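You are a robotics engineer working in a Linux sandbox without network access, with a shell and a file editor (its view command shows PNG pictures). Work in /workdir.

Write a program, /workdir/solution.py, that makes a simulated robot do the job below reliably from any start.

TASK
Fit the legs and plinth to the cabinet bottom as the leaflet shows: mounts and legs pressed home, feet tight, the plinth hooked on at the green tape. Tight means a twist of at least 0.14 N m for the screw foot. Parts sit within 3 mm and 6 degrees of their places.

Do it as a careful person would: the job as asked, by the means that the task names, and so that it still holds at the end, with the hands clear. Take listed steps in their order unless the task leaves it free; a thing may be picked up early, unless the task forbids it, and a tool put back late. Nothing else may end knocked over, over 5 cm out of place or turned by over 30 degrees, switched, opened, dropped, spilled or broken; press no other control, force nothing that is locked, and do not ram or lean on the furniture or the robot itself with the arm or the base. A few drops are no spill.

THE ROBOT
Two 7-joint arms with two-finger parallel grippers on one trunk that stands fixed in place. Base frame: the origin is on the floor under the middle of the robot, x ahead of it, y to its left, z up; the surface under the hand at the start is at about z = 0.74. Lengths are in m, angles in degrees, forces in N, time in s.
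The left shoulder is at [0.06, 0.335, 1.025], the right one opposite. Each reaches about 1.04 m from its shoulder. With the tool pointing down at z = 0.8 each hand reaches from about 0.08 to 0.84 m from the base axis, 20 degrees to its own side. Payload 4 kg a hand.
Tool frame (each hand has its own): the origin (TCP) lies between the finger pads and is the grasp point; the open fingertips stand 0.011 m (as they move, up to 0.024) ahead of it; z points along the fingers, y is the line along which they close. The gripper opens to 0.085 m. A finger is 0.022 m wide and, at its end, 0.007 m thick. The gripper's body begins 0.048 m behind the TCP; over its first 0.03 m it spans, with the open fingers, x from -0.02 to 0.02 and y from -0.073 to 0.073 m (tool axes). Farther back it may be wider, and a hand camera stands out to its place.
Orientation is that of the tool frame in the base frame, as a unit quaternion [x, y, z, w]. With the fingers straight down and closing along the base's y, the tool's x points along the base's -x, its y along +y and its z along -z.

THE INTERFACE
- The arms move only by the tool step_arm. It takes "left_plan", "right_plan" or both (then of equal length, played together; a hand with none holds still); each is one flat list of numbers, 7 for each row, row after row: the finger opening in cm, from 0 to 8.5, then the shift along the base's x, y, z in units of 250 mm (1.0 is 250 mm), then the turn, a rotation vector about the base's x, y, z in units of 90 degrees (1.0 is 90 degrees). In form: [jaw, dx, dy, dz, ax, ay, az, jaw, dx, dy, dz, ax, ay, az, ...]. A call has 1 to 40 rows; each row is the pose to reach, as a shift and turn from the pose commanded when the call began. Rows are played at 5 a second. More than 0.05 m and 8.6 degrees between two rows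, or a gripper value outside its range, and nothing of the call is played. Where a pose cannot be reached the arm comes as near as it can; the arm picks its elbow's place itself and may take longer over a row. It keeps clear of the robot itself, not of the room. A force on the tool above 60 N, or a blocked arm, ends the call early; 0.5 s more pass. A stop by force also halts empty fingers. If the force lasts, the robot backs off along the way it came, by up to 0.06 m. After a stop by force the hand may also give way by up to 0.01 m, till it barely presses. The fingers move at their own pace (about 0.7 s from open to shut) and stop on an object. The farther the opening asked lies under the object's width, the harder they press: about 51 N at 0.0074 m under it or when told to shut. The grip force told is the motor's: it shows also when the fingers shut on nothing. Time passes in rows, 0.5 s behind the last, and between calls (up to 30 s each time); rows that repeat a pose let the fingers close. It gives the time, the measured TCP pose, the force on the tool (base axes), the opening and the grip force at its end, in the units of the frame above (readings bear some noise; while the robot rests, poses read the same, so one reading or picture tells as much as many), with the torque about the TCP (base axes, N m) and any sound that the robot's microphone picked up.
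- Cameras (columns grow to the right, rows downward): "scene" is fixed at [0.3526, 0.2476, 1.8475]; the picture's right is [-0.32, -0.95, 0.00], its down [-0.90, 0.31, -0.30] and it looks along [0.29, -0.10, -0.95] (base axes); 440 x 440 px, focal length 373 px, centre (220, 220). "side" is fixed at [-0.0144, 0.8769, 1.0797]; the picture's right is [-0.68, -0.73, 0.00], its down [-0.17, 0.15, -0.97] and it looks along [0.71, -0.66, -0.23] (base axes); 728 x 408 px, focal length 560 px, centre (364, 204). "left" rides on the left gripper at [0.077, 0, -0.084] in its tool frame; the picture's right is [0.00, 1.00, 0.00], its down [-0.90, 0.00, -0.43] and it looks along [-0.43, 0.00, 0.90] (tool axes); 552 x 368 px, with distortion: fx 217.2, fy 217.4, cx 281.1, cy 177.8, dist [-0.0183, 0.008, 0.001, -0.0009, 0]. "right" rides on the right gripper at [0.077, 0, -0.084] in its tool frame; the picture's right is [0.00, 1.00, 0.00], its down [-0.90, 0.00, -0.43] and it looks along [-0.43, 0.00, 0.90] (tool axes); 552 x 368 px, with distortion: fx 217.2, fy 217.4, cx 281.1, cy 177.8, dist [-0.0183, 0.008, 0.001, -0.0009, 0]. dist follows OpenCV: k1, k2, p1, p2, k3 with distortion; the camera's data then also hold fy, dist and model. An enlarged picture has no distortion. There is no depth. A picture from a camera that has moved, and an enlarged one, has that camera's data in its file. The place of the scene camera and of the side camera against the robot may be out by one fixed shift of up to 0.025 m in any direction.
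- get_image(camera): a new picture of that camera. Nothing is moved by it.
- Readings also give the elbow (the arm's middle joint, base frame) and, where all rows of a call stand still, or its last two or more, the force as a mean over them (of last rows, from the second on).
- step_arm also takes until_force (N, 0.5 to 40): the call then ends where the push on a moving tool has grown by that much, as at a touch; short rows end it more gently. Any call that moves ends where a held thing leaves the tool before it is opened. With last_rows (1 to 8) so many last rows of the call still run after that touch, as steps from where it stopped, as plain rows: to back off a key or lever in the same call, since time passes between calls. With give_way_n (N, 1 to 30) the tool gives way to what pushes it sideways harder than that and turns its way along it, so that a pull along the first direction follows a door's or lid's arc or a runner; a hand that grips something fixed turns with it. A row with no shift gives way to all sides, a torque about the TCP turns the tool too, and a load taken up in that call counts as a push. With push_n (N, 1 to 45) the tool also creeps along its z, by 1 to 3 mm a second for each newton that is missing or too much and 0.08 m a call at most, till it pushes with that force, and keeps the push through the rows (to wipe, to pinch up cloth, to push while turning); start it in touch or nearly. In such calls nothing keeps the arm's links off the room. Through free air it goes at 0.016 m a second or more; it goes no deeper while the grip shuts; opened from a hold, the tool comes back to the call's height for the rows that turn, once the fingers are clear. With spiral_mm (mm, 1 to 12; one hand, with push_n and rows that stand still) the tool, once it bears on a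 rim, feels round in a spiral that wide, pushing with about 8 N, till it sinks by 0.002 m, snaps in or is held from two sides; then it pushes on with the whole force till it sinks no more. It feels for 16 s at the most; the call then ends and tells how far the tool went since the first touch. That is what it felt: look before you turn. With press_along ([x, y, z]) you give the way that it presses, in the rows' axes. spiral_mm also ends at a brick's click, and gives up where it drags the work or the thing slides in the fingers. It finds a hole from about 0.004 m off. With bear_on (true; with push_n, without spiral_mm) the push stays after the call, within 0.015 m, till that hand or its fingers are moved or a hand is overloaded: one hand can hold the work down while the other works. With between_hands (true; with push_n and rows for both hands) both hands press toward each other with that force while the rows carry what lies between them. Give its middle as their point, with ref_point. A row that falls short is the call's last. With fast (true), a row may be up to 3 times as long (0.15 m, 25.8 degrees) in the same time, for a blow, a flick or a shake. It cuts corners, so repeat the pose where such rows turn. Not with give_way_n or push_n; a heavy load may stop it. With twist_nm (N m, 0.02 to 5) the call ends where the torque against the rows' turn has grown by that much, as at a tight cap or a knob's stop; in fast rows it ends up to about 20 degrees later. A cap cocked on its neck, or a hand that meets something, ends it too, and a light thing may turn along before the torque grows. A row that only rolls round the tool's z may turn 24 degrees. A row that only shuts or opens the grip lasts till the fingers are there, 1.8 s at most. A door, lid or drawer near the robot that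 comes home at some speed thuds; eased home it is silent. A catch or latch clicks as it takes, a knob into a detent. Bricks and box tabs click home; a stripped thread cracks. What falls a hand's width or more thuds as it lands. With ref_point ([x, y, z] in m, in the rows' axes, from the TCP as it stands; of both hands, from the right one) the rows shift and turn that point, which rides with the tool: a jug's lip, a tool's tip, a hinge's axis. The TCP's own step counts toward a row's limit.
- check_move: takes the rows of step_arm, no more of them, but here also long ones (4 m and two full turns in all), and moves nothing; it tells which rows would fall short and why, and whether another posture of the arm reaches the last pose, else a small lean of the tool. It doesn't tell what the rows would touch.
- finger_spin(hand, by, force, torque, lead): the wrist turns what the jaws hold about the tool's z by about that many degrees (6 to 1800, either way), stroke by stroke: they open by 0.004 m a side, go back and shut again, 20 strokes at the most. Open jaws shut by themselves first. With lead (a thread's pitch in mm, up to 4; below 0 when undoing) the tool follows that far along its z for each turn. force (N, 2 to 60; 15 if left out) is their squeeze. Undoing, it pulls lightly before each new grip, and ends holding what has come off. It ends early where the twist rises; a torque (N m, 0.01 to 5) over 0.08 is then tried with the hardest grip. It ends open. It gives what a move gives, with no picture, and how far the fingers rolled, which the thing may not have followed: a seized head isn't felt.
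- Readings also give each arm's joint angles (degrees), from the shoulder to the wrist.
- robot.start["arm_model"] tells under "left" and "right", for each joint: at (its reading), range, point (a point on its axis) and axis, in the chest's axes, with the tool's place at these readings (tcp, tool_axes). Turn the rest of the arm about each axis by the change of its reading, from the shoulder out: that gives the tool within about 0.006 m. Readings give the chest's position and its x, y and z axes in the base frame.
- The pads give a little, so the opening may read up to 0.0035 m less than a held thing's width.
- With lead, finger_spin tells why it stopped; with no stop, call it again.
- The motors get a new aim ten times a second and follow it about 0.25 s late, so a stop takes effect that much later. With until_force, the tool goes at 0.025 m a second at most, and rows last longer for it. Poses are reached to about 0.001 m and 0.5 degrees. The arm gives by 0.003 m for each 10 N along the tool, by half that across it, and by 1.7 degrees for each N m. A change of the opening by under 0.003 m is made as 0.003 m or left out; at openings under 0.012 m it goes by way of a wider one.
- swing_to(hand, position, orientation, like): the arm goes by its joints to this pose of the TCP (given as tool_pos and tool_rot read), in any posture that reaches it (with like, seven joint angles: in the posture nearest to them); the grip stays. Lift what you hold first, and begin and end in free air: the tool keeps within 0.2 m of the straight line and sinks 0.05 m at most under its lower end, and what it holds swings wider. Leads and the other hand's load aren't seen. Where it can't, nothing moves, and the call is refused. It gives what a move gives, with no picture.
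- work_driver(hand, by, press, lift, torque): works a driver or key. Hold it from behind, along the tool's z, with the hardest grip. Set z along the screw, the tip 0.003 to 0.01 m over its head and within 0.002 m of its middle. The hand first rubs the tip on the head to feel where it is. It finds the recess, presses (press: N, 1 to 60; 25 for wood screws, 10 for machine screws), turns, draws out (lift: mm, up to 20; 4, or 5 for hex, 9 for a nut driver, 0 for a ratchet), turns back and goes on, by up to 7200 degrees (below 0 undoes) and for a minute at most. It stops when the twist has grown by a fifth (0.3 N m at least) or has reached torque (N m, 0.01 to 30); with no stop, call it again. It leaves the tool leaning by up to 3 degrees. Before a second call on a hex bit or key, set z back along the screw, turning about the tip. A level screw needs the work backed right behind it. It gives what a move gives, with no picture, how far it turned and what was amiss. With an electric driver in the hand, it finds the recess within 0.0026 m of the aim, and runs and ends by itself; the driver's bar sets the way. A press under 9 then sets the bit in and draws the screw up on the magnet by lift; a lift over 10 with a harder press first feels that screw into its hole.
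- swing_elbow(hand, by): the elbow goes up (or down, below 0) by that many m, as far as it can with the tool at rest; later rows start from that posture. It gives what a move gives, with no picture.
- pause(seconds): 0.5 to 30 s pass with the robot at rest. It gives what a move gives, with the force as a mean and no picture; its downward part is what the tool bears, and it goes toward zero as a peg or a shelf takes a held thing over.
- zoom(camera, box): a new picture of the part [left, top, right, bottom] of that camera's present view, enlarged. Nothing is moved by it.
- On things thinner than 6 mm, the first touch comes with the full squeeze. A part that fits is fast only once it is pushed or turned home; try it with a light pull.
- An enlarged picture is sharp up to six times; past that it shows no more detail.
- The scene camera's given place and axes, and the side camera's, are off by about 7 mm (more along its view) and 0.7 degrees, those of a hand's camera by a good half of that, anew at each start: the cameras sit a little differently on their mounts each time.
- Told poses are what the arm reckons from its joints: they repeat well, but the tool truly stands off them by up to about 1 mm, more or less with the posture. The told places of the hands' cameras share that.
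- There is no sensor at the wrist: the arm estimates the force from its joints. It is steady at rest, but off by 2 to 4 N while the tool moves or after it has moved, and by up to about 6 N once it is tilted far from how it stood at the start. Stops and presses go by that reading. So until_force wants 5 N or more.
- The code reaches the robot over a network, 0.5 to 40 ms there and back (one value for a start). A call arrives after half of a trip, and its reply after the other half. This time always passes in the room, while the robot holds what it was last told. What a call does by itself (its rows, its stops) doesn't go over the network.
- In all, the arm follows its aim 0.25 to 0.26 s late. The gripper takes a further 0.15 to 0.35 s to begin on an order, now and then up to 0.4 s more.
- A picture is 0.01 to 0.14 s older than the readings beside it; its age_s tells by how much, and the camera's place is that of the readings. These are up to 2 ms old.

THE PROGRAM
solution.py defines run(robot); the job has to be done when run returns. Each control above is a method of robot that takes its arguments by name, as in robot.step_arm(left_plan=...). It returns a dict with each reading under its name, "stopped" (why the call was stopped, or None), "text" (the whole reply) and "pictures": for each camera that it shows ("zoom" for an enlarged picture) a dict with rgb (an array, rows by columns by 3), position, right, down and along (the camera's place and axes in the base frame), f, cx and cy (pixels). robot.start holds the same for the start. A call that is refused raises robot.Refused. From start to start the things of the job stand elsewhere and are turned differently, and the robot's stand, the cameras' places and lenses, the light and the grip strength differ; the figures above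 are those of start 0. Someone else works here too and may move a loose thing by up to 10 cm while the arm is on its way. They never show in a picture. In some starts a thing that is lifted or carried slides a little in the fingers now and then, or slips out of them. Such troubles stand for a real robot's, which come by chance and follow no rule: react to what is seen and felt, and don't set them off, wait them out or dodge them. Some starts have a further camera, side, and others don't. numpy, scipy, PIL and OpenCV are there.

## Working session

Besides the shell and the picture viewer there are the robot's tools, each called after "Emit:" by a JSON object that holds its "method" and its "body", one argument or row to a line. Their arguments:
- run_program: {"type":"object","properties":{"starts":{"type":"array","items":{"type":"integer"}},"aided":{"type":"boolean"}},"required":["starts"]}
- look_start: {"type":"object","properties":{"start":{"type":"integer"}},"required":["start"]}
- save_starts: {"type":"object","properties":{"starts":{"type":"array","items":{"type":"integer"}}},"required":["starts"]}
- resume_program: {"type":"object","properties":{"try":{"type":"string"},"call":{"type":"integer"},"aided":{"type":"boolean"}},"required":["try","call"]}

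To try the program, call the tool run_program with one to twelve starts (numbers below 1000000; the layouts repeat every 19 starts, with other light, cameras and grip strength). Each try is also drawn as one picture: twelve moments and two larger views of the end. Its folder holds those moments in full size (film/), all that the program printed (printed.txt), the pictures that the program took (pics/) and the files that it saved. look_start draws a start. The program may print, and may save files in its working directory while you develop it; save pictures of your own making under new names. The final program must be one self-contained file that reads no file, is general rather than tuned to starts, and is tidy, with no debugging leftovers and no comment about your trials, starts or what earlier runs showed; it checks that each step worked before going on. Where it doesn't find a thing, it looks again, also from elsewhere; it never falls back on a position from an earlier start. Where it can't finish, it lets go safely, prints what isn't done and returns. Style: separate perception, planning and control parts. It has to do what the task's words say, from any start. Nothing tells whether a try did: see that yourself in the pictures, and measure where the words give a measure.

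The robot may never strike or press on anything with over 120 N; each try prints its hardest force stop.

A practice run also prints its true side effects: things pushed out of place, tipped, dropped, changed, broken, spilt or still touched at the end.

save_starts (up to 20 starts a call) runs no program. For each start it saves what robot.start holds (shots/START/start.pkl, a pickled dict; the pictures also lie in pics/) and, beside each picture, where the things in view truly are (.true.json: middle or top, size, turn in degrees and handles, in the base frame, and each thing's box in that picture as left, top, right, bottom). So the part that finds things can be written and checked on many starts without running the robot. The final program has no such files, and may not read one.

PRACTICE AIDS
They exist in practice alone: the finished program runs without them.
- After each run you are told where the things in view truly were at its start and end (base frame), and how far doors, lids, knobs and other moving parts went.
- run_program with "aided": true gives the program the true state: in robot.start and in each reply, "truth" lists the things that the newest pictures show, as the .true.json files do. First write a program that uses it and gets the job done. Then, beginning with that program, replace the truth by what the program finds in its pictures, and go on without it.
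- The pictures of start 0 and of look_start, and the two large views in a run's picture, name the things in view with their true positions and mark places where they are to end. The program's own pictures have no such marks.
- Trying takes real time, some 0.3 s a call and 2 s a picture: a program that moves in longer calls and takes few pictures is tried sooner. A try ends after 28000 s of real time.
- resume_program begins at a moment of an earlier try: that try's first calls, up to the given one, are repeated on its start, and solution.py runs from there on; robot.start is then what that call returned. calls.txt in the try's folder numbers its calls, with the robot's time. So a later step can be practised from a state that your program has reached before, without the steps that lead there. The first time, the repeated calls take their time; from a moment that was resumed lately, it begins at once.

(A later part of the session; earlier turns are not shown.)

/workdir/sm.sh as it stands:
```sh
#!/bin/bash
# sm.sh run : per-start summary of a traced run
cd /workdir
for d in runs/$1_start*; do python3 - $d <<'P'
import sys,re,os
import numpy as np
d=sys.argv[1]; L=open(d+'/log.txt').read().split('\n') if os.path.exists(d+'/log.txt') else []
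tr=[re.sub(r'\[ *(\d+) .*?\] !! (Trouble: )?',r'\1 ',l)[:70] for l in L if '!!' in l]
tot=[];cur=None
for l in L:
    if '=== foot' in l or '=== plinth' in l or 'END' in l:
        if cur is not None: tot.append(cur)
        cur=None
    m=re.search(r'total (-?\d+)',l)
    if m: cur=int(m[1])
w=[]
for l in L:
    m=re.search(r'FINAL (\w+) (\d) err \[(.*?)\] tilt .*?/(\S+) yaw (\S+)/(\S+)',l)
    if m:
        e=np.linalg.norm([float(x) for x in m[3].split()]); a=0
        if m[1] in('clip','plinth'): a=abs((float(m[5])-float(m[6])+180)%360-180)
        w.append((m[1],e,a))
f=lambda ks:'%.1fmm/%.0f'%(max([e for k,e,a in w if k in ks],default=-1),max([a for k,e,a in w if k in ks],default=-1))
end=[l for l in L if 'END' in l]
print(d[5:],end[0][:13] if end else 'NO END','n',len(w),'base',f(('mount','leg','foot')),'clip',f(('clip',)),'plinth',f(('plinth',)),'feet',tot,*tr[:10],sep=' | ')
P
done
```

Emit:
{"method": "run_program", "body": {
  "starts": [48,49,67,68,69,70,71,72],
  "aided": true
}}

```text
start 48: the program ran to its end; ended at 1558 s after 969 calls; force stops 0; side effects: none; picture: runs/026_start48/film.png
truly, at the start (base frame, m): cabinet bottom panel middle [0.655, 0.113, 0.749], turned -89.0 degrees; plinth clip middle [0.669, -0.173, 0.747], turned -113.0 degrees; plinth clip middle [0.707, -0.271, 0.747], turned 7.0 degrees; plinth board middle [0.64, -0.339, 0.808], turned -90.0 degrees; leg mount middle [0.474, 0.399, 0.76], turned -84.0 degrees; cabinet leg middle [0.53, 0.515, 0.756], turned -45.0 degrees; screw foot middle [0.475, -0.102, 0.756], turned -92.0 degrees; leg mount middle [0.619, 0.391, 0.764], turned -91.0 degrees; cabinet leg middle [0.612, 0.509, 0.756], turned 150.0 degrees; screw foot middle [0.557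, -0.168, 0.756], turned -110.0 degrees; leg mount middle [0.705, 0.389, 0.764], turned -91.0 degrees; cabinet leg middle [0.714, 0.524, 0.756], turned 160.0 degrees; screw foot middle [0.713, -0.441, 0.756], turned -29.0 degrees; leg mount middle [0.791, 0.387, 0.764], turned -91.0 degrees; cabinet leg middle [0.874, 0.53, 0.756], turned -36.0 degrees; screw foot middle [0.845, -0.212, 0.756], turned -175.0 degrees
truly, at the end (base frame, m): cabinet bottom panel middle [0.656, 0.113, 0.749], turned -90.0 degrees; plinth clip middle [0.742, -0.051, 0.793], turned -90.0 degrees; plinth clip middle [0.572, -0.051, 0.793], turned -89.0 degrees; plinth board middle [0.657, -0.087, 0.82], turned -90.0 degrees; leg mount middle [0.742, -0.041, 0.766], turned 36.0 degrees; cabinet leg middle [0.742, -0.041, 0.823], turned 75.0 degrees; screw foot middle [0.572, -0.042, 0.88], turned -17.0 degrees; leg mount middle [0.572, -0.042, 0.766], turned 134.0 degrees; cabinet leg middle [0.74, 0.269, 0.823], turned -26.0 degrees; screw foot middle [0.74, 0.269, 0.88], turned -64.0 degrees; leg mount middle [0.74, 0.269, 0.766], turned 31.0 degrees; cabinet leg middle [0.572, -0.042, 0.823], turned 59.0 degrees; screw foot middle [0.742, -0.041, 0.88], turned -13.0 degrees; leg mount middle [0.57, 0.268, 0.766], turned 166.0 degrees; cabinet leg middle [0.57, 0.268, 0.823], turned 47.0 degrees; screw foot middle [0.57, 0.268, 0.88], turned -130.0 degrees
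[880] Trouble: the clip is not seen on its place.

start 49: the program ran to its end; ended at 1449 s after 879 calls; force stops 0; side effects: none; picture: runs/026_start49/film.png
truly, at the start (base frame, m): cabinet bottom panel middle [0.62, 0.215, 0.749], turned -92.0 degrees; plinth clip middle [0.591, -0.341, 0.747], turned -145.0 degrees; plinth clip middle [0.716, -0.182, 0.747], turned -9.0 degrees; plinth board middle [0.635, -0.245, 0.808], turned -92.0 degrees; leg mount middle [0.51, 0.49, 0.764], turned -90.0 degrees; cabinet leg middle [0.554, 0.578, 0.756], turned -160.0 degrees; screw foot middle [0.484, -0.088, 0.756], turned -93.0 degrees; leg mount middle [0.596, 0.49, 0.764], turned -90.0 degrees; cabinet leg middle [0.576, 0.698, 0.756], turned -15.0 degrees; screw foot middle [0.57, -0.081, 0.756], turned -111.0 degrees; leg mount middle [0.682, 0.49, 0.764], turned -90.0 degrees; cabinet leg middle [0.709, 0.615, 0.756], turned -103.0 degrees; screw foot middle [0.693, -0.095, 0.756], turned -87.0 degrees; leg mount middle [0.812, 0.531, 0.76], turned -162.0 degrees; cabinet leg middle [0.846, 0.623, 0.756], turned 118.0 degrees; screw foot middle [0.835, -0.183, 0.756], turned -82.0 degrees
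truly, at the end (base frame, m): cabinet bottom panel middle [0.612, 0.221, 0.749], turned -96.0 degrees; plinth clip middle [0.679, 0.049, 0.793], turned -97.0 degrees; plinth clip middle [0.511, 0.066, 0.793], turned -94.0 degrees; plinth board middle [0.592, 0.024, 0.82], turned -96.0 degrees; leg mount middle [0.68, 0.058, 0.766], turned -5.0 degrees; cabinet leg middle [0.713, 0.366, 0.823], turned 101.0 degrees; screw foot middle [0.68, 0.058, 0.88], turned -69.0 degrees; leg mount middle [0.713, 0.366, 0.766], turned -111.0 degrees; cabinet leg middle [0.68, 0.058, 0.823], turned 96.0 degrees; screw foot middle [0.713, 0.366, 0.88], turned -72.0 degrees; leg mount middle [0.511, 0.076, 0.766], turned -6.0 degrees; cabinet leg middle [0.511, 0.076, 0.823], turned 54.0 degrees; screw foot middle [0.511, 0.076, 0.88], turned 42.0 degrees; leg mount middle [0.544, 0.384, 0.766], turned 71.0 degrees; cabinet leg middle [0.544, 0.384, 0.823], turned 107.0 degrees; screw foot middle [0.544, 0.384, 0.88], turned 33.0 degrees
[279] Trouble: the leg is not where it was.

start 67: the program ran to its end; ended at 1466 s after 864 calls; force stops 0; side effects: none; picture: runs/026_start67/film.png
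truly, at the start (base frame, m): cabinet bottom panel middle [0.655, 0.113, 0.749], turned -89.0 degrees; plinth clip middle [0.669, -0.173, 0.747], turned -113.0 degrees; plinth clip middle [0.707, -0.272, 0.747], turned 7.0 degrees; plinth board middle [0.64, -0.34, 0.808], turned -90.0 degrees; leg mount middle [0.474, 0.399, 0.76], turned -84.0 degrees; cabinet leg middle [0.53, 0.515, 0.756], turned -46.0 degrees; screw foot middle [0.475, -0.103, 0.756], turned -92.0 degrees; leg mount middle [0.619, 0.391, 0.764], turned -91.0 degrees; cabinet leg middle [0.612, 0.509, 0.756], turned 150.0 degrees; screw foot middle [0.557, -0.169, 0.756], turned -110.0 degrees; leg mount middle [0.705, 0.389, 0.764], turned -91.0 degrees; cabinet leg middle [0.714, 0.523, 0.756], turned 160.0 degrees; screw foot middle [0.713, -0.441, 0.756], turned -29.0 degrees; leg mount middle [0.791, 0.387, 0.764], turned -91.0 degrees; cabinet leg middle [0.874, 0.529, 0.756], turned -36.0 degrees; screw foot middle [0.845, -0.212, 0.756], turned -175.0 degrees
truly, at the end (base frame, m): cabinet bottom panel middle [0.655, 0.108, 0.749], turned -88.0 degrees; plinth clip middle [0.747, -0.053, 0.793], turned -85.0 degrees; plinth clip middle [0.576, -0.06, 0.793], turned -90.0 degrees; plinth board middle [0.663, -0.091, 0.82], turned -88.0 degrees; leg mount middle [0.746, -0.044, 0.766], turned 18.0 degrees; cabinet leg middle [0.746, -0.044, 0.823], turned 76.0 degrees; screw foot middle [0.735, 0.266, 0.88], turned -71.0 degrees; leg mount middle [0.576, -0.05, 0.766], turned -135.0 degrees; cabinet leg middle [0.735, 0.266, 0.823], turned 91.0 degrees; screw foot middle [0.576, -0.05, 0.88], turned -110.0 degrees; leg mount middle [0.735, 0.266, 0.766], turned 29.0 degrees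; cabinet leg middle [0.576, -0.05, 0.823], turned 62.0 degrees; screw foot middle [0.746, -0.044, 0.88], turned 2.0 degrees; leg mount middle [0.565, 0.259, 0.766], turned 179.0 degrees; cabinet leg middle [0.565, 0.259, 0.823], turned -57.0 degrees; screw foot middle [0.565, 0.259, 0.88], turned -129.0 degrees

start 68: the program ran to its end; ended at 1596 s after 966 calls; force stops 0; side effects: none; picture: runs/026_start68/film.png
truly, at the start (base frame, m): cabinet bottom panel middle [0.62, 0.215, 0.749], turned -92.0 degrees; plinth clip middle [0.591, -0.341, 0.747], turned -145.0 degrees; plinth clip middle [0.716, -0.182, 0.747], turned -9.0 degrees; plinth board middle [0.635, -0.245, 0.808], turned -92.0 degrees; leg mount middle [0.51, 0.49, 0.764], turned -90.0 degrees; cabinet leg middle [0.554, 0.578, 0.756], turned -160.0 degrees; screw foot middle [0.484, -0.088, 0.756], turned -93.0 degrees; leg mount middle [0.596, 0.49, 0.764], turned -90.0 degrees; cabinet leg middle [0.576, 0.698, 0.756], turned -15.0 degrees; screw foot middle [0.57, -0.081, 0.756], turned -111.0 degrees; leg mount middle [0.682, 0.49, 0.764], turned -90.0 degrees; cabinet leg middle [0.709, 0.615, 0.756], turned -103.0 degrees; screw foot middle [0.693, -0.095, 0.756], turned -87.0 degrees; leg mount middle [0.812, 0.531, 0.76], turned -162.0 degrees; cabinet leg middle [0.846, 0.623, 0.756], turned 118.0 degrees; screw foot middle [0.835, -0.183, 0.756], turned -82.0 degrees
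truly, at the end (base frame, m): cabinet bottom panel middle [0.614, 0.218, 0.749], turned -95.0 degrees; plinth clip middle [0.685, 0.047, 0.793], turned -95.0 degrees; plinth clip middle [0.516, 0.061, 0.793], turned -95.0 degrees; plinth board middle [0.597, 0.02, 0.82], turned -95.0 degrees; leg mount middle [0.686, 0.056, 0.766], turned -6.0 degrees; cabinet leg middle [0.712, 0.365, 0.823], turned 96.0 degrees; screw foot middle [0.686, 0.056, 0.88], turned -68.0 degrees; leg mount middle [0.712, 0.365, 0.766], turned 177.0 degrees; cabinet leg middle [0.686, 0.056, 0.823], turned 83.0 degrees; screw foot middle [0.712, 0.365, 0.88], turned 179.0 degrees; leg mount middle [0.517, 0.071, 0.766], turned -154.0 degrees; cabinet leg middle [0.517, 0.071, 0.823], turned -179.0 degrees; screw foot middle [0.517, 0.071, 0.88], turned -47.0 degrees; leg mount middle [0.543, 0.38, 0.766], turned 68.0 degrees; cabinet leg middle [0.543, 0.38, 0.823], turned 110.0 degrees; screw foot middle [0.543, 0.38, 0.88], turned 33.0 degrees
[203] Trouble: the leg slipped out of the fingers.
[313] Trouble: the leg slipped out of the fingers.

start 69: the program ran to its end; ended at 1790 s after 1108 calls; force stops 0; side effects: none; picture: runs/026_start69/film.png
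truly, at the start (base frame, m): cabinet bottom panel middle [0.654, 0.154, 0.749], turned -92.0 degrees; plinth clip middle [0.462, -0.026, 0.747], turned -55.0 degrees; plinth clip middle [0.652, -0.157, 0.747], turned 175.0 degrees; plinth board middle [0.641, -0.298, 0.808], turned -84.0 degrees; leg mount middle [0.489, 0.438, 0.76], turned 104.0 degrees; cabinet leg middle [0.449, 0.523, 0.756], turned 47.0 degrees; screw foot middle [0.509, -0.121, 0.756], turned -109.0 degrees; leg mount middle [0.61, 0.508, 0.76], turned 6.0 degrees; cabinet leg middle [0.566, 0.615, 0.756], turned 30.0 degrees; screw foot middle [0.543, -0.207, 0.756], turned -81.0 degrees; leg mount middle [0.713, 0.424, 0.764], turned -91.0 degrees; cabinet leg middle [0.669, 0.633, 0.756], turned 78.0 degrees; screw foot middle [0.729, -0.134, 0.756], turned -87.0 degrees; leg mount middle [0.799, 0.423, 0.764], turned -91.0 degrees; cabinet leg middle [0.846, 0.563, 0.756], turned 163.0 degrees; screw foot middle [0.824, -0.213, 0.756], turned 26.0 degrees
truly, at the end (base frame, m): cabinet bottom panel middle [0.632, 0.141, 0.749], turned -101.0 degrees; plinth clip middle [0.523, -0.002, 0.793], turned -55.0 degrees; plinth clip middle [0.682, -0.037, 0.793], turned -102.0 degrees; plinth board middle [0.592, -0.054, 0.82], turned -101.0 degrees; leg mount middle [0.746, 0.277, 0.766], turned -169.0 degrees; cabinet leg middle [0.746, 0.277, 0.823], turned 94.0 degrees; screw foot middle [0.746, 0.277, 0.88], turned -75.0 degrees; leg mount middle [0.685, -0.027, 0.766], turned -49.0 degrees; cabinet leg middle [0.518, 0.006, 0.823], turned -62.0 degrees; screw foot middle [0.518, 0.006, 0.88], turned 117.0 degrees; leg mount middle [0.518, 0.006, 0.766], turned 108.0 degrees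; cabinet leg middle [0.579, 0.31, 0.823], turned 81.0 degrees; screw foot middle [0.685, -0.027, 0.88], turned -128.0 degrees; leg mount middle [0.579, 0.31, 0.766], turned 169.0 degrees; cabinet leg middle [0.685, -0.027, 0.823], turned 92.0 degrees; screw foot middle [0.579, 0.31, 0.88], turned 91.0 degrees
[901] Trouble: the clip is not seen on its place.
[934] Trouble: the clip is not seen on its place.
[967] Trouble: the clip is not seen on its place.
[1000] Trouble: the clip is not seen on its place.
[1033] Trouble: the clip is not seen on its place.
[1066] Trouble: the clip is not seen on its place.

start 70: the program ran to its end; ended at 1589 s after 948 calls; force stops 0; side effects: none; picture: runs/026_start70/film.png
truly, at the start (base frame, m): cabinet bottom panel middle [0.607, 0.256, 0.749], turned -88.0 degrees; plinth clip middle [0.609, -0.27, 0.747], turned 11.0 degrees; plinth clip middle [0.688, -0.114, 0.747], turned -142.0 degrees; plinth board middle [0.617, -0.185, 0.808], turned -90.0 degrees; leg mount middle [0.451, 0.544, 0.76], turned -161.0 degrees; cabinet leg middle [0.532, 0.719, 0.756], turned 87.0 degrees; screw foot middle [0.475, -0.047, 0.756], turned 133.0 degrees; leg mount middle [0.597, 0.527, 0.764], turned -91.0 degrees; cabinet leg middle [0.62, 0.723, 0.756], turned 64.0 degrees; screw foot middle [0.571, -0.012, 0.756], turned 90.0 degrees; leg mount middle [0.683, 0.526, 0.764], turned -91.0 degrees; cabinet leg middle [0.62, 0.608, 0.756], turned -10.0 degrees; screw foot middle [0.683, -0.03, 0.756], turned -94.0 degrees; leg mount middle [0.831, 0.627, 0.76], turned 125.0 degrees; cabinet leg middle [0.738, 0.681, 0.756], turned 83.0 degrees; screw foot middle [0.876, -0.039, 0.756], turned -33.0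 degrees
truly, at the end (base frame, m): cabinet bottom panel middle [0.608, 0.253, 0.749], turned -89.0 degrees; plinth clip middle [0.525, 0.087, 0.793], turned -89.0 degrees; plinth board middle [0.611, 0.054, 0.82], turned -89.0 degrees; leg mount middle [0.695, 0.099, 0.766], turned -54.0 degrees; cabinet leg middle [0.692, 0.409, 0.823], turned 92.0 degrees; screw foot middle [0.525, 0.097, 0.88], turned 134.0 degrees; leg mount middle [0.692, 0.409, 0.766], turned -59.0 degrees; cabinet leg middle [0.525, 0.097, 0.823], turned 33.0 degrees; screw foot middle [0.692, 0.409, 0.88], turned -149.0 degrees; leg mount middle [0.525, 0.097, 0.766], turned -5.0 degrees; cabinet leg middle [0.695, 0.099, 0.823], turned 81.0 degrees; screw foot middle [0.695, 0.099, 0.88], turned -79.0 degrees; leg mount middle [0.522, 0.407, 0.766], turned 6.0 degrees; cabinet leg middle [0.522, 0.407, 0.823], turned 64.0 degrees; screw foot middle [0.522, 0.407, 0.88], turned -2.0 degrees; black tile middle [0.505, -0.7, 0.745], turned -91.0 degrees
[445] Trouble: the clip slipped out of the fingers.

start 71: the program ran to its end; ended at 1501 s after 902 calls; force stops 0; side effects: none; picture: runs/026_start71/film.png
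truly, at the start (base frame, m): cabinet bottom panel middle [0.655, 0.105, 0.749], turned -89.0 degrees; plinth clip middle [0.643, -0.268, 0.747], turned 41.0 degrees; plinth clip middle [0.902, -0.216, 0.747], turned -123.0 degrees; plinth board middle [0.64, -0.34, 0.808], turned -90.0 degrees; leg mount middle [0.459, 0.406, 0.76], turned 104.0 degrees; cabinet leg middle [0.493, 0.602, 0.756], turned 148.0 degrees; screw foot middle [0.451, -0.031, 0.756], turned -58.0 degrees; leg mount middle [0.596, 0.39, 0.764], turned -90.0 degrees; cabinet leg middle [0.579, 0.472, 0.756], turned 158.0 degrees; screw foot middle [0.592, -0.464, 0.756], turned -91.0 degrees; leg mount middle [0.695, 0.478, 0.76], turned 26.0 degrees; cabinet leg middle [0.638, 0.607, 0.756], turned -174.0 degrees; screw foot middle [0.691, -0.179, 0.756], turned 151.0 degrees; leg mount middle [0.805, 0.447, 0.76], turned 131.0 degrees; cabinet leg middle [0.829, 0.581, 0.756], turned -67.0 degrees; screw foot middle [0.503, -0.185, 0.756], turned -148.0 degrees
truly, at the end (base frame, m): cabinet bottom panel middle [0.655, 0.109, 0.749], turned -88.0 degrees; plinth clip middle [0.574, -0.058, 0.793], turned -88.0 degrees; plinth clip middle [0.744, -0.054, 0.793], turned -89.0 degrees; plinth board middle [0.661, -0.09, 0.82], turned -88.0 degrees; leg mount middle [0.744, -0.044, 0.766], turned 90.0 degrees; cabinet leg middle [0.744, -0.044, 0.823], turned 92.0 degrees; screw foot middle [0.574, -0.049, 0.88], turned 35.0 degrees; leg mount middle [0.574, -0.049, 0.766], turned -132.0 degrees; cabinet leg middle [0.736, 0.266, 0.823], turned 106.0 degrees; screw foot middle [0.566, 0.261, 0.88], turned -149.0 degrees; leg mount middle [0.736, 0.266, 0.766], turned -111.0 degrees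; cabinet leg middle [0.574, -0.049, 0.823], turned 64.0 degrees; screw foot middle [0.744, -0.044, 0.88], turned 153.0 degrees; leg mount middle [0.566, 0.261, 0.766], turned -2.0 degrees; cabinet leg middle [0.566, 0.261, 0.823], turned 15.0 degrees; screw foot middle [0.736, 0.266, 0.88], turned -102.0 degrees

start 72: the program ran to its end; ended at 1502 s after 953 calls; force stops 0; side effects: none; picture: runs/026_start72/film.png
truly, at the start (base frame, m): cabinet bottom panel middle [0.598, 0.103, 0.749], turned -88.0 degrees; plinth clip middle [0.615, -0.256, 0.747], turned 16.0 degrees; plinth clip middle [0.483, -0.383, 0.747], turned -85.0 degrees; plinth board middle [0.669, -0.329, 0.808], turned -94.0 degrees; leg mount middle [0.495, 0.391, 0.764], turned -91.0 degrees; cabinet leg middle [0.537, 0.559, 0.756], turned 34.0 degrees; screw foot middle [0.487, -0.277, 0.756], turned -105.0 degrees; leg mount middle [0.581, 0.39, 0.764], turned -91.0 degrees; cabinet leg middle [0.583, 0.47, 0.756], turned -177.0 degrees; screw foot middle [0.462, -0.193, 0.756], turned 178.0 degrees; leg mount middle [0.667, 0.389, 0.764], turned -91.0 degrees; cabinet leg middle [0.714, 0.483, 0.756], turned 113.0 degrees; screw foot middle [0.614, -0.176, 0.756], turned -168.0 degrees; leg mount middle [0.846, 0.39, 0.76], turned -65.0 degrees; cabinet leg middle [0.903, 0.5, 0.756], turned -147.0 degrees; screw foot middle [0.754, -0.229, 0.756], turned 14.0 degrees
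truly, at the end (base frame, m): cabinet bottom panel middle [0.598, 0.103, 0.749], turned -89.0 degrees; plinth clip middle [0.516, -0.064, 0.793], turned -88.0 degrees; plinth clip middle [0.686, -0.06, 0.793], turned -89.0 degrees; plinth board middle [0.602, -0.096, 0.82], turned -89.0 degrees; leg mount middle [0.516, -0.054, 0.766], turned -88.0 degrees; cabinet leg middle [0.681, 0.259, 0.823], turned -94.0 degrees; screw foot middle [0.516, -0.054, 0.88], turned 180.0 degrees; leg mount middle [0.681, 0.259, 0.766], turned -119.0 degrees; cabinet leg middle [0.516, -0.054, 0.823], turned 46.0 degrees; screw foot middle [0.681, 0.259, 0.88], turned -120.0 degrees; leg mount middle [0.511, 0.256, 0.766], turned 167.0 degrees; cabinet leg middle [0.686, -0.051, 0.823], turned 92.0 degrees; screw foot middle [0.686, -0.051, 0.88], turned -150.0 degrees; leg mount middle [0.686, -0.051, 0.766], turned -106.0 degrees; cabinet leg middle [0.511, 0.256, 0.823], turned 62.0 degrees; screw foot middle [0.511, 0.256, 0.88], turned 62.0 degrees
[812] Trouble: the clip is not seen on its place.
[844] Trouble: the clip is not seen on its place.
[895] Trouble: the clip is not seen on its place.
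```

```bash
cd /workdir && ./sm.sh 026 && cat lg.sh && ls runs/026_start69 | head -30 && cat exp/trace.py
```

```text
026_start48 | [ 968 1557.7] | n | 15 | base | 0.9mm/0 | clip | 1.3mm/1 | plinth | 0.7mm/0 | feet | [1080, 1080, 1080, 1081] | 880 the clip is not seen on its place.
026_start49 | [ 878 1449.0] | n | 15 | base | 0.7mm/0 | clip | 1.1mm/2 | plinth | 2.1mm/0 | feet | [1080, 1080, 1080, 1080] | 279 the leg is not where it was.
026_start67 | [ 863 1466.1] | n | 15 | base | 1.2mm/0 | clip | 1.3mm/3 | plinth | 1.1mm/0 | feet | [1079, 1080, 1081, 1081]
026_start68 | [ 965 1596.4] | n | 15 | base | 1.2mm/0 | clip | 0.7mm/0 | plinth | 1.1mm/0 | feet | [1080, 1080, 1080, 1080] | 203 the leg slipped out of the fingers. | 313 the leg slipped out of the fingers.
026_start69 | [1107 1790.3] | n | 15 | base | 1.0mm/0 | clip | 7.0mm/46 | plinth | 1.3mm/0 | feet | [1081, 1080, 1081, 1079] | 901 the clip is not seen on its place. | 934 the clip is not seen on its place. | 967 the clip is not seen on its place. | 1000 the clip is not seen on its place. | 1033 the clip is not seen on its place. | 1066 the clip is not seen on its place.
026_start70 | [ 947 1589.3] | n | 15 | base | 0.9mm/0 | clip | 1.3mm/0 | plinth | 1.3mm/0 | feet | [1081, 1080, 1080, 1080] | 445 the clip slipped out of the fingers.
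026_start71 | [ 901 1501.4] | n | 15 | base | 1.1mm/0 | clip | 0.6mm/0 | plinth | 1.1mm/0 | feet | [1079, 1081, 1080, 1080]
026_start72 | [ 952 1501.7] | n | 15 | base | 1.0mm/0 | clip | 0.9mm/1 | plinth | 1.1mm/0 | feet | [1079, 1080, 1080, 1080] | 812 the clip is not seen on its place. | 844 the clip is not seen on its place. | 895 the clip is not seen on its place.
#!/bin/bash
# lg.sh run from to : compact log between call numbers
awk -v a=${2:-0} -v b=${3:-99999} '{n=substr($0,2,4)+0; if(n>=a&&n<=b) print}' /workdir/runs/$1/log.txt | sed -e 's/the commanded pose is now the measured one//; s/(left hand)//; s/(right hand)//; s/step_ //; s/ hand would fall short: row [0-9, ]*//; s/(1 is at the shoulder)//; s/  */ /g' | cut -c1-${W:-210}
calls.txt
film
film.png
joints.txt
k0007_survey.pkl
k0059_survey.pkl
k0064_refind.pkl
k0072_held.pkl
k0073_sight.pkl
k0094_refind.pkl
k0098_refind.pkl
k0106_held.pkl
k0107_sight.pkl
k0128_refind.pkl
k0136_held.pkl
k0137_sight.pkl
k0152_survey.pkl
k0157_refind.pkl
k0164_held.pkl
k0165_sight.pkl
k0185_refind.pkl
k0191_refind.pkl
k0199_held.pkl
k0200_sight.pkl
k0220_refind.pkl
k0233_tumbled0.pkl
k0233_tumbled1.pkl
k0233_tumbled2.pkl
k0237_refind.pkl
k0244_refind.pkl
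# ---------------- development tracing ----------------
import pickle, time, traceback, os
np.set_printoptions(precision=1,suppress=True,linewidth=220)
_print=print
def print(*a): TR.log('!!',*a); _print(f'[{TR.calls}]',*a)
class TR:
    job=None; robot=None; n=0; calls=0; truth=[]; last=None; depth=0; clock=0
    @staticmethod
    def log(*a):
        with open('log.txt','a') as f: _print(f'[{TR.calls:4d} {TR.clock:6.1f}]',*a,file=f)
class Spy:
    def __init__(s,robot): s._r=robot; s.start=robot.start; s.Refused=robot.Refused
    def __getattr__(s,name):
        f=getattr(s._r,name)
        def g(**k):
            TR.calls+=1
            r=f(**k); TR.clock=r.get('clock',TR.clock)
            if r.get('truth') and name=='zoom': TR.truth=r['truth']
            if name=='step_arm' and 'truth' in r and r['truth']: TR.truth=r['truth']
            if name=='zoom': TR.last=r['pictures']['zoom']
            if name=='check_move':
                if 'fall short' in r['text']: TR.log('   check:',r['text'][:170].replace('\n',' '))
                return r
            h=k.get('hand') or ('left' if 'left_plan' in k else 'right')
            if name!='zoom':
                with open('joints.txt','a') as jf: _print(TR.calls,f'{TR.clock:.1f}',name,h[0],len(k.get(h+'_plan',()))//7,np.array(r[h+'_tool_pos'])*1e3,r[h+'_tool_rot'],r[h+'_joint angles'],r[h+'_width'],r[h+'_wrist_force'],r[h+'_ft_torque'],' '.join(l for l in r['text'].split('\n') if not l.startswith(('left_','right_','chest','clock')))[:200],file=jf)
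            heard=[l for l in r['text'].split('\n') if l.startswith('heard') or 'went since' in l]
            opts={a:b for a,b in k.items() if 'plan' not in a and a not in('press_along','position','orientation','like')}
            if name!='zoom' and (r['stopped'] or heard or name!='step_arm' or 'push_n' in k or 'out of reach' in r['text']) and not (name=='swing_to' and not r['stopped']):
                TR.log('  ',name[:5],h[0],opts,np.array(r[h+'_tool_pos'])*1e3,'F',r[h+'_wrist_force'],'M',r[h+'_ft_torque'],'w',r[h+'_width'],'|',(r['stopped'] or '')[8:130],'|',' '.join(heard),('SHORT',r[h+'_joint angles']) if 'out of reach' in r['text'] else '')
            return r
        return g
NAMES={'mount':'leg mount','leg':'cabinet leg','foot':'screw foot','clip':'plinth clip','plinth':'plinth board'}
def versus(kind,pose):
    T=[t for t in TR.truth if t['name']==NAMES[kind.name]]
    if not T: return ''
    c=apply(pose,kind.middle+{CLIP:[0.0098,0,0],PLINTH:[0,0.005,0]}.get(kind,[0,0,0]))
    t=min(T,key=lambda t:np.linalg.norm(np.array(t['centre'])-c))
    ax=pose[:3,2]; yaw=heading(pose[:3,0]) if kind is CLIP else heading(pose[:3,0])-90 if kind is PLINTH else heading(ax)
    return f"err {(c-t['centre'])*1e3} tilt {angle_between(ax,UP):.1f}/{t.get('tilt')} yaw {yaw:.1f}/{t.get('yaw')}"
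def shot(tag,view,shapes):
    im=np.clip(view.colours,0,255).astype(np.uint8).copy(); im[view.hidden>0,1]=np.maximum(im[view.hidden>0,1],80)
    for (pieces,pose),col in zip(shapes,itertools.chain([(255,255,0),(255,0,0)] if len(shapes)==2 else [],itertools.repeat((255,0,0)))):
        if pose is None: continue
        for p in np.clip(view.project(apply(pose,outline(view,pieces,pose,200)[0])),-9,9999): cv2.circle(im,(int(round(p[0])),int(round(p[1]))),0,col,-1)
    cv2.imwrite(f'v{TR.calls:04d}_{tag}.jpg',im[...,::-1],[cv2.IMWRITE_JPEG_QUALITY,92])
def keep(tag,view,**k):
    d=dict(k,rgb=np.clip(view.colours,0,255).astype(np.uint8),hidden=np.packbits(view.hidden>0),pose=view.pose,told=view.told,focal=view.focal,centre=view.centre,truth=TR.truth)
    pickle.dump(d,open(f'k{TR.calls:04d}_{tag}.pkl','wb'))
def wrap(owner,name,after=None,before=None):
    f=owner[name] if isinstance(owner,dict) else getattr(owner,name)
    def g(*a,**k):
        c=before(*a,**k) if before else None
        r=f(*a,**k)
        if after: after(r,c,*a,**k)
        return r
    if isinstance(owner,dict): owner[name]=g
    else: setattr(owner,name,g)
G=globals()
def a_refind(r,c,view,part,panel):
    TR.log(' refind',part.kind.name,None if r is None else f'sup {r.support:.2f} moved {(r.middle-part.middle)*1e3} '+versus(part.kind,r.pose))
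    shot('refind',view,[(part.kind.pieces,part.pose),(part.kind.pieces,r and r.pose)]); keep('refind',view,kind=part.kind.name,believed=part.pose,panel=panel)
wrap(G,'refind',a_refind)
def a_held(r,c,view,kind,grasp):
    tool=view.told@inverse(CAMERA_IN_TOOL)
    TR.log(' held',kind.name,None if r is None else f'shift {(apply(r,kind.middle)-apply(grasp,kind.middle))*1e3} turn {rotation_vector(r[:3,:3]@grasp[:3,:3].T)} '+versus(kind,tool@r),'| before',versus(kind,tool@grasp))
    shot('held',view,[(kind.pieces,tool@grasp),(kind.pieces,None if r is None else tool@r)]); keep('held',view,kind=kind.name,believed=grasp)
wrap(G,'find_held',a_held)
def a_sight(r,c,b,view,hole):
    TR.log(' sight',hole,r,(b.panel[:3,3]-c[:3,3])*1e3,panel_err(b.panel))
    pieces=[apply(b.fitted[k,hole],p) for k in (MOUNT,LEG,FOOT) if (k,hole) in b.fitted for p in k.pieces] or [HOLES[hole]+circle(HOLE_RADIUS,0)]
    shot('sight',view,[(pieces,c),(pieces,b.panel if r else None)]); keep('sight',view,pieces=pieces,believed=c,hole=hole)
wrap(Bench,'sight',a_sight,lambda b,view,hole:b.panel)
def panel_err(P):
    T=[t for t in TR.truth if 'panel' in t['name']]
    return f"panel err {(P[:3,3]-[0,0,0.009]-T[0]['centre'])*1e3} yaw {heading(P[:3,0]):.2f}/{T[0]['yaw']+90}" if T else f'panel {P[:3,3]*1e3} {heading(P[:3,0]):.2f}'
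def a_survey(r,c,b,view):
    TR.log('survey',panel_err(b.panel),'loose',' '.join(p.kind.name[0] for p in b.loose),'missing',[b.missing(k) for k in KINDS],'leaflet',b.leaflet is not None,'rack',b.rack is not None)
    view.hidden[:]=0
    shot('survey',view,[(p.kind.pieces,p.pose) for p in b.parts()]+[([LEAFLET_FACE],b.leaflet)]+[([PANEL_TOP],b.panel)]*3)
wrap(Bench,'survey',a_survey,lambda b,view:keep('survey',view,state=bstate(b)) if len(b.fitted)%3==0 else None)
def a_gather(r,c,b,view,*a):
    if view.width<700: TR.log(' search',[p.kind.name+' '+versus(p.kind,p.pose) for p in b.loose[c:]]); shot('search',view,[(p.kind.pieces,p.pose) for p in b.loose[c:]]+[([PANEL_TOP],None)]*3)
wrap(Bench,'gather',a_gather,lambda b,view,*a:(view.width<700 and keep('search',view,state=bstate(b),table=b.table.span),len(b.loose))[1])
wrap(G,'seam_clarity',lambda r,c,view,pose:(TR.log(f' seam {r:.1f}',versus(LEG,pose)),shot('seam',view,[(LEG.pieces,pose)])))
wrap(G,'plan_move',lambda m,c,b,arms,part,goal,**k:TR.log(' plan',part.kind.name,part.middle*1e3,'LR'[m.arm],f'cost {m.cost:.1f} lean {angle_between(m.pick[:3,2],-UP):.0f} w {m.width} final {m.final} cpu {time.process_time()-c:.1f}'),lambda *a,**k:time.process_time())
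wrap(G,'calibrate',lambda r,c,views,panel,*a:TR.log(' calib',len(views),r[0][:3,3]*1e3,rotation_vector(r[0][:3,:3])*10,len(a[2]) if len(a)>2 else '',panel_err(r[1])))
def foot_yaw(h):
    T=[t for t in TR.truth if t['name']=='screw foot']; P=[t for t in TR.truth if t['name']=='cabinet leg']
    if not T: return None
    near=lambda T:min(T,key=lambda t:np.linalg.norm(np.array(t['centre'])[:2]-h.pose[:2,3]))
    t=near(T); return t['yaw']-(near(P)['yaw'] if P else 0),t['centre'][2]
def a_twist(r,c,h,s,w,t,left):
    left-=14
    y=foot_yaw(h); txt=''
    if y and c:
        d=wrapped(c[0]-y[0]-r[0])+r[0]; TR.spun+=d; txt=f'true {d:.0f} total {TR.spun:.0f} z {y[1]}'
    if r[1] or left<130: TR.log(f'   twisted {r[0]:.1f} of {left:.0f}',r[1],txt,'FIRM'*(t>.3))
wrap(Hand,'twist',a_twist,lambda h,*a:foot_yaw(h))
wrap(Assembly,'screw_tight',before=lambda *a:setattr(TR,'spun',0))
def a_seated(r,c,view,kind,seat):
    TR.log(' seated',kind.name,None if r is None else f'off {(r[:3,3]-seat[:3,3])*1e3} turn {rotation_vector(r[:3,:3]@seat[:3,:3].T)[2]:.1f} '+versus(kind,r))
    shot('seated',view,[(kind.pieces,seat),(kind.pieces,r)]); keep('seated',view,kind=kind.name,believed=seat)
wrap(G,'find_seated',a_seated)
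def bstate(b): return dict(panel=b.panel,fitted={(k.name,h):v for (k,h),v in b.fitted.items()},loose=[(p.kind.name,p.pose) for p in b.loose],rack=b.rack,stand=b.stand,leaflet=b.leaflet,doubts=b.doubts)
def state(job):
    return dict(bstate(job.bench),cams=[(c.first|{'rgb':np.zeros(np.shape(c.first['rgb'])[:2]+(0,))},c.correction,c.balance) for c in (job.hands[0].camera,job.hands[1].camera,job.scene)],calls=TR.calls,overlooked=job.overlooked)
def b_fit(job,kind,hole,attempt):
    TR.log(f'=== {kind.name} {hole} attempt {attempt}'); pickle.dump(state(job),open(f'state{TR.calls:04d}.pkl','wb'))
wrap(Assembly,'fit',before=b_fit)
def travel(h,b,end,onward=(),f=Hand.travel):
    try: f(h,b,end,onward)
    except Trouble:
        pickle.dump(dict(state=bstate(b),hand=h.name,joints=h.joints,pose=h.pose,end=end,onward=list(onward),spheres=h.spheres()),open(f'k{TR.calls:04d}_travel.pkl','wb')); raise
Hand.travel=travel
RESUME=None; STOP_AFTER=None
def run(robot):
    global STEPS
    spy=Spy(robot); K={k.name:k for k in KINDS}
    if STOP_AFTER is not None: STEPS=STEPS[:STOP_AFTER]
    if RESUME:
        import base64
        s=pickle.loads(base64.b64decode(RESUME)); TR.calls=s['calls']
        G['colour_balance']=lambda p:None
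        spy.start=dict(robot.start,pictures={n:c[0] for n,c in zip(('left','right','scene'),s['cams'])})
    job=TR.job=Assembly(spy)
    if RESUME:
        for c,(_,c.correction,c.balance) in zip((job.hands[0].camera,job.hands[1].camera,job.scene),s['cams']): pass
        b=job.bench=Bench(s['panel']); b.fitted={(K[k],h):v for (k,h),v in s['fitted'].items()}; b.loose=[Part(K[k],p) for k,p in s['loose']]
        b.rack,b.stand,b.leaflet,b.doubts,job.overlooked=s['rack'],s['stand'],s['leaflet'],s['doubts'],s['overlooked']
        job.calibrate=lambda:None
        for h in job.hands: h.jaw=min(h.width,0.085)
        STEPS=[(k,[h for h in hs if (k,h) not in b.fitted]) for k,hs in STEPS]
    try: job.work()
    except Exception: print(traceback.format_exc())
    TR.log('END')
    if TR.truth and job.bench:
        job.scene.picture(job.scene.size/2,1); T=[t for t in TR.truth if 'panel' in t['name']][0]
        P=frame([*T['centre'][:2],.758],turn(UP,T['yaw']+90))
        M=np.array([t['centre'] for t in TR.truth if t['name'] in('leg mount','cabinet leg')]).reshape(-1,3); H=apply(P,HOLES); num=den=0
        for m in M:
            i=np.linalg.norm((H-m)[:,:2],axis=1).argmin()
            if np.linalg.norm((H[i]-m)[:2])<.008: a=(H[i]-P[:3,3])[:2]; b=(m-P[:3,3])[:2]; num+=a[0]*b[1]-a[1]*b[0]; den+=a@b
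        if den: P=turned(P,turn(UP,np.degrees(num/den)),P[:3,3])
        TR.log('FINAL panel',P[:3,3]*1e3,f'{heading(P[:3,0]):.2f}')
        for (k,h) in job.bench.fitted: TR.log('FINAL',k.name,h,versus(k,P@frame(HOLES[h])@SEATS[k]))
def a_tumbled(r,c,views,part,panel):
    TR.log(' TUMBLED',part.kind.name,len(views),None if r is None else f'sup {r.support:.2f} moved {(r.middle-part.middle)*1e3} '+versus(part.kind,r.pose),f'cpu {time.process_time()-c:.1f}')
    for i,view in enumerate(views):
        shot(f'tumbled{i}',view,[(part.kind.pieces,part.pose),(part.kind.pieces,r and r.pose)]); keep(f'tumbled{i}',view,kind=part.kind.name,believed=part.pose,panel=panel)
wrap(G,'find_tumbled',a_tumbled,lambda *a:time.process_time())
```

```bash
cd /workdir && W=200 ./lg.sh 026_start69 640 975 | grep -v "twisted\|check:" | cut -c1-200; ls runs/026_start69/v09[0-3]*
```

```text
[ 641 1053.2] l {'twist_nm': 0.27} [743.7 308.3 899.1] F [-3.2, -1.2, 1.5] M [0.11, -0.72, 0.22] w 0.0556 | in row 31 : the torque grew by the amount asked; | 
[ 645 1065.6] l {'twist_nm': 0.27} [743.5 307.1 897.9] F [0.4, -3.3, -0.1] M [0.2, -0.25, 0.15] w 0.0556 | in row 23 : the torque grew by the amount asked; | 
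[ 649 1071.9] l {'twist_nm': 0.27} [745.5 303.6 897.9] F [-1.8, 0.3, -2.1] M [0.13, -0.46, -0.1] w 0.0552 | in row 3 : the torque grew by the amount asked; | 
[ 653 1077.0] l {'twist_nm': 0.27} [745.6 303.9 898.2] F [-0.6, 0.2, 0.5] M [0.05, -0.34, -0.24] w 0.0556 | in row 3 : the torque grew by the amount asked; | 
[ 657 1081.7] l {'twist_nm': 0.27} [744.9 303.8 897.8] F [0.4, -3.0, -1.2] M [0.26, -0.02, -0.14] w 0.0556 | in row 3 : the torque grew by the amount asked; | 
[ 661 1086.5] l {'twist_nm': 0.27} [744.9 304. 898.1] F [0.1, 0.4, -1.4] M [0.01, -0.35, 0.0] w 0.0556 | in row 3 : the torque grew by the amount asked; | 
[ 665 1091.3] l {'twist_nm': 0.27} [745.7 304.1 898. ] F [0.3, 0.5, -1.1] M [0.1, -0.19, 0.07] w 0.0556 | in row 2 : the torque grew by the amount asked; | 
[ 669 1095.9] l {'twist_nm': 0.27} [745.3 303.9 897.4] F [-0.2, 0.4, -1.0] M [0.11, -0.16, 0.16] w 0.0556 | in row 2 : the torque grew by the amount asked; | 
[ 672 1099.5] === foot 0 attempt 0
[ 680 1106.5] survey panel err [0.2 0.6 0.1] yaw -1.38/-2.0 loose p f f missing [0, 0, 0, 0, 0] leaflet True rack True
[ 680 1106.5] plan foot [ 544. -206.6 756.4] R cost 0.0 lean 0 w 0.0564 final True cpu 0.3
[ 685 1115.7] refind foot sup 1.17 moved [-1.1 -0.1 -0.2] err [-0.1 0.3 0.3] tilt 0.0/0 yaw -130.8/-81.0
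[ 693 1130.5] held foot shift [0.2 0. 0. ] turn [-0. 0. -0.] err [ 0.1 -0.3 0. ] tilt 0.2/0 yaw -51.1/127.0 | before err [ 0.1 -0.1 0.1] tilt 0.2/0 yaw -52.4/127.0
[ 694 1130.5] sight 0 True [-0.3 -0.8 -0. ] panel err [-0.1 -0.2 0.1] yaw -1.38/-2.0
[ 696 1134.3] r {'until_force': 7} [569.1 0.6 908.2] F [0.9, -0.5, 3.0] M [0.09, 0.03, 0.15] w 0.0556 | in row 6 : the force on the tool changed by as much as was asked; the commanded pose now lies on
[ 706 1154.5] sight 0 True [0.1 0.9 0. ] panel err [0. 0.6 0.1] yaw -1.38/-2.0
[ 746 1264.2] l {'twist_nm': 0.27} [569.1 0.6 898.8] F [-1.3, -0.4, -0.5] M [-0.14, -0.35, -0.03] w 0.0556 | in row 3 : the torque grew by the amount asked; | 
[ 750 1269.2] l {'twist_nm': 0.27} [569.4 0.9 898.8] F [0.3, -1.9, 0.4] M [0.26, -0.21, -0.1] w 0.0556 | in row 3 : the torque grew by the amount asked; | 
[ 754 1274.2] l {'twist_nm': 0.27} [569.6 0.8 899.2] F [0.0, -0.8, -1.6] M [-0.13, -0.04, -0.15] w 0.0552 | in row 3 : the torque grew by the amount asked; | 
[ 758 1279.8] l {'twist_nm': 0.27} [569.3 0.7 898.3] F [-0.6, -0.2, -0.6] M [-0.02, -0.28, 0.09] w 0.0548 | in row 5 : the torque grew by the amount asked; | 
[ 762 1284.9] l {'twist_nm': 0.27} [568.7 0.7 898.1] F [-0.2, -0.1, -0.4] M [0.23, -0.01, 0.15] w 0.0556 | in row 2 : the torque grew by the amount asked; | 
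[ 766 1289.6] l {'twist_nm': 0.27} [569. 1.1 898.2] F [0.9, -1.3, -0.3] M [0.18, 0.09, 0.09] w 0.0556 | in row 2 : the torque grew by the amount asked; | 
[ 770 1294.2] l {'twist_nm': 0.27} [569.2 1. 898.6] F [1.1, -0.4, 0.5] M [0.18, 0.11, 0.19] w 0.0556 | in row 2 : the torque grew by the amount asked; | 
[ 773 1297.8] === foot 2 attempt 0
[ 781 1305.7] survey panel err [0.5 0.8 0.1] yaw -1.66/-2.0 loose p f missing [0, 0, 0, 0, 0] leaflet True rack True
[ 781 1305.7] plan foot [ 826.2 -213. 756.4] R cost 0.4 lean 30 w 0.0564 final True cpu 0.3
[ 786 1315.8] refind foot sup 1.20 moved [-2.3 -0.3 -0.6] err [-0. -0.3 -0.1] tilt 0.0/0 yaw -30.4/26.0
[ 794 1330.3] held foot shift [ 0.7 -0.5 0.3] turn [-0. 0. -0.] err [ 0.1 0.1 -0.5] tilt 0.5/1 yaw -164.7/100.0 | before err [ 0.1 -0.8 -0.6] tilt 0.5/1 yaw -163.6/100.0
[ 795 1330.3] sight 2 True [ 0.5 -0.5 -0. ] panel err [0.9 0.3 0.1] yaw -1.66/-2.0
[ 807 1351.4] sight 2 True [0.3 0.6 0. ] panel err [1.2 0.8 0.1] yaw -1.66/-2.0
[ 848 1470.9] l {'twist_nm': 0.27} [578.4 311.1 898.3] F [-2.5, 2.2, -0.8] M [-0.31, -0.33, -0.08] w 0.0552 | in row 6 : the torque grew by the amount asked; | 
[ 852 1477.1] l {'twist_nm': 0.27} [578.4 311. 898.3] F [-0.8, 0.6, -1.6] M [-0.15, -0.1, -0.01] w 0.0556 | in row 5 : the torque grew by the amount asked; | 
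[ 856 1482.3] l {'twist_nm': 0.27} [578.3 311.5 898.5] F [0.4, 0.9, -1.8] M [-0.09, 0.04, -0.13] w 0.0552 | in row 3 : the torque grew by the amount asked; | 
[ 860 1486.9] l {'twist_nm': 0.27} [578.5 311.7 898.8] F [-1.4, 0.0, -3.1] M [0.1, -0.33, -0.18] w 0.0556 | in row 2 : the torque grew by the amount asked; | 
[ 864 1491.9] l {'twist_nm': 0.27} [578.5 311.6 898.7] F [-1.0, -0.3, -0.6] M [0.12, -0.2, 0.11] w 0.0556 | in row 3 : the torque grew by the amount asked; | 
[ 868 1496.5] l {'twist_nm': 0.27} [579.3 311.3 898.8] F [2.4, 1.1, -2.4] M [0.03, 0.01, 0.08] w 0.0556 | in row 2 : the torque grew by the amount asked; | 
[ 871 1500.1] === plinth 0 attempt 0
[ 879 1507.9] survey panel err [-0.1 0.9 0.1] yaw -11.24/-11.0 loose p missing [0, 0, 0, 0, 0] leaflet True rack True
[ 884 1517.2] sight 1 True [-0.2 -0.5 -0. ] panel err [-0.3 0.4 0.1] yaw -11.24/-11.0
[ 885 1517.2] seated clip off [0. 0. 0.1] turn -1.1 err [0.7 0.3 0. ] tilt 0.0/0 yaw -102.3/-102.0
[ 889 1521.1] sight 0 True [-0.6 0.1 -0. ] panel err [-0.9 0.5 0.1] yaw -11.24/-11.0
[ 890 1521.1] seated clip None
[ 894 1525.2] sight 0 True [ 0. 0.1 -0. ] panel err [-0.9 0.7 0.1] yaw -11.24/-11.0
[ 895 1525.2] seated clip None
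[ 900 1532.6] sight 0 True [ 0.7 0.3 -0. ] panel err [-0.3 1. 0.1] yaw -11.24/-11.0
[ 901 1532.6] seated clip None
[ 901 1532.6] !! Trouble: the clip is not seen on its place.
[ 903 1536.1] === plinth 0 attempt 1
[ 912 1549.3] survey panel err [-0.1 0.9 0.1] yaw -11.25/-11.0 loose p missing [0, 0, 0, 0, 0] leaflet True rack True
[ 917 1558.3] sight 1 True [-0.3 -0.4 -0. ] panel err [-0.4 0.5 0.1] yaw -11.25/-11.0
[ 918 1558.3] seated clip off [0. 0. 0.1] turn -1.2 err [0.6 0.4 0. ] tilt 0.0/0 yaw -102.4/-102.0
[ 922 1562.0] sight 0 True [ 0.2 0.2 -0. ] panel err [-0.3 0.8 0.1] yaw -11.25/-11.0
[ 923 1562.0] seated clip None
[ 927 1566.2] sight 0 True [-0.5 0.1 0. ] panel err [-0.8 0.9 0.1] yaw -11.25/-11.0
[ 928 1566.2] seated clip None
[ 933 1573.7] sight 0 True [ 0.4 -0.2 -0. ] panel err [-0.4 0.7 0.1] yaw -11.25/-11.0
[ 934 1573.7] seated clip None
[ 934 1573.7] !! Trouble: the clip is not seen on its place.
[ 936 1577.3] === plinth 0 attempt 2
[ 945 1590.7] survey panel err [-0.1 0.9 0.1] yaw -11.25/-11.0 loose p missing [0, 0, 0, 0, 0] leaflet True rack True
[ 950 1599.6] sight 1 True [-0.5 -0.2 -0. ] panel err [-0.7 0.7 0.1] yaw -11.25/-11.0
[ 951 1599.6] seated clip off [0. 0. 0.1] turn -1.1 err [0.3 0.5 0.1] tilt 0.0/0 yaw -102.4/-102.0
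[ 955 1603.3] sight 0 True [ 0.4 0.4 -0. ] panel err [-0.3 1. 0.1] yaw -11.25/-11.0
[ 956 1603.3] seated clip None
[ 960 1607.4] sight 0 True [-0.4 -0.7 -0. ] panel err [-0.7 0.3 0.1] yaw -11.25/-11.0
[ 961 1607.4] seated clip None
[ 966 1614.8] sight 0 True [0.8 0.3 0. ] panel err [0.1 0.6 0.1] yaw -11.25/-11.0
[ 967 1614.8] seated clip None
[ 967 1614.8] !! Trouble: the clip is not seen on its place.
[ 969 1618.5] === plinth 0 attempt 3
runs/026_start69/v0900_sight.jpg
runs/026_start69/v0901_seated.jpg
runs/026_start69/v0912_survey.jpg
runs/026_start69/v0917_sight.jpg
runs/026_start69/v0918_seated.jpg
runs/026_start69/v0922_sight.jpg
runs/026_start69/v0923_seated.jpg
runs/026_start69/v0927_sight.jpg
runs/026_start69/v0928_seated.jpg
runs/026_start69/v0933_sight.jpg
runs/026_start69/v0934_seated.jpg
```

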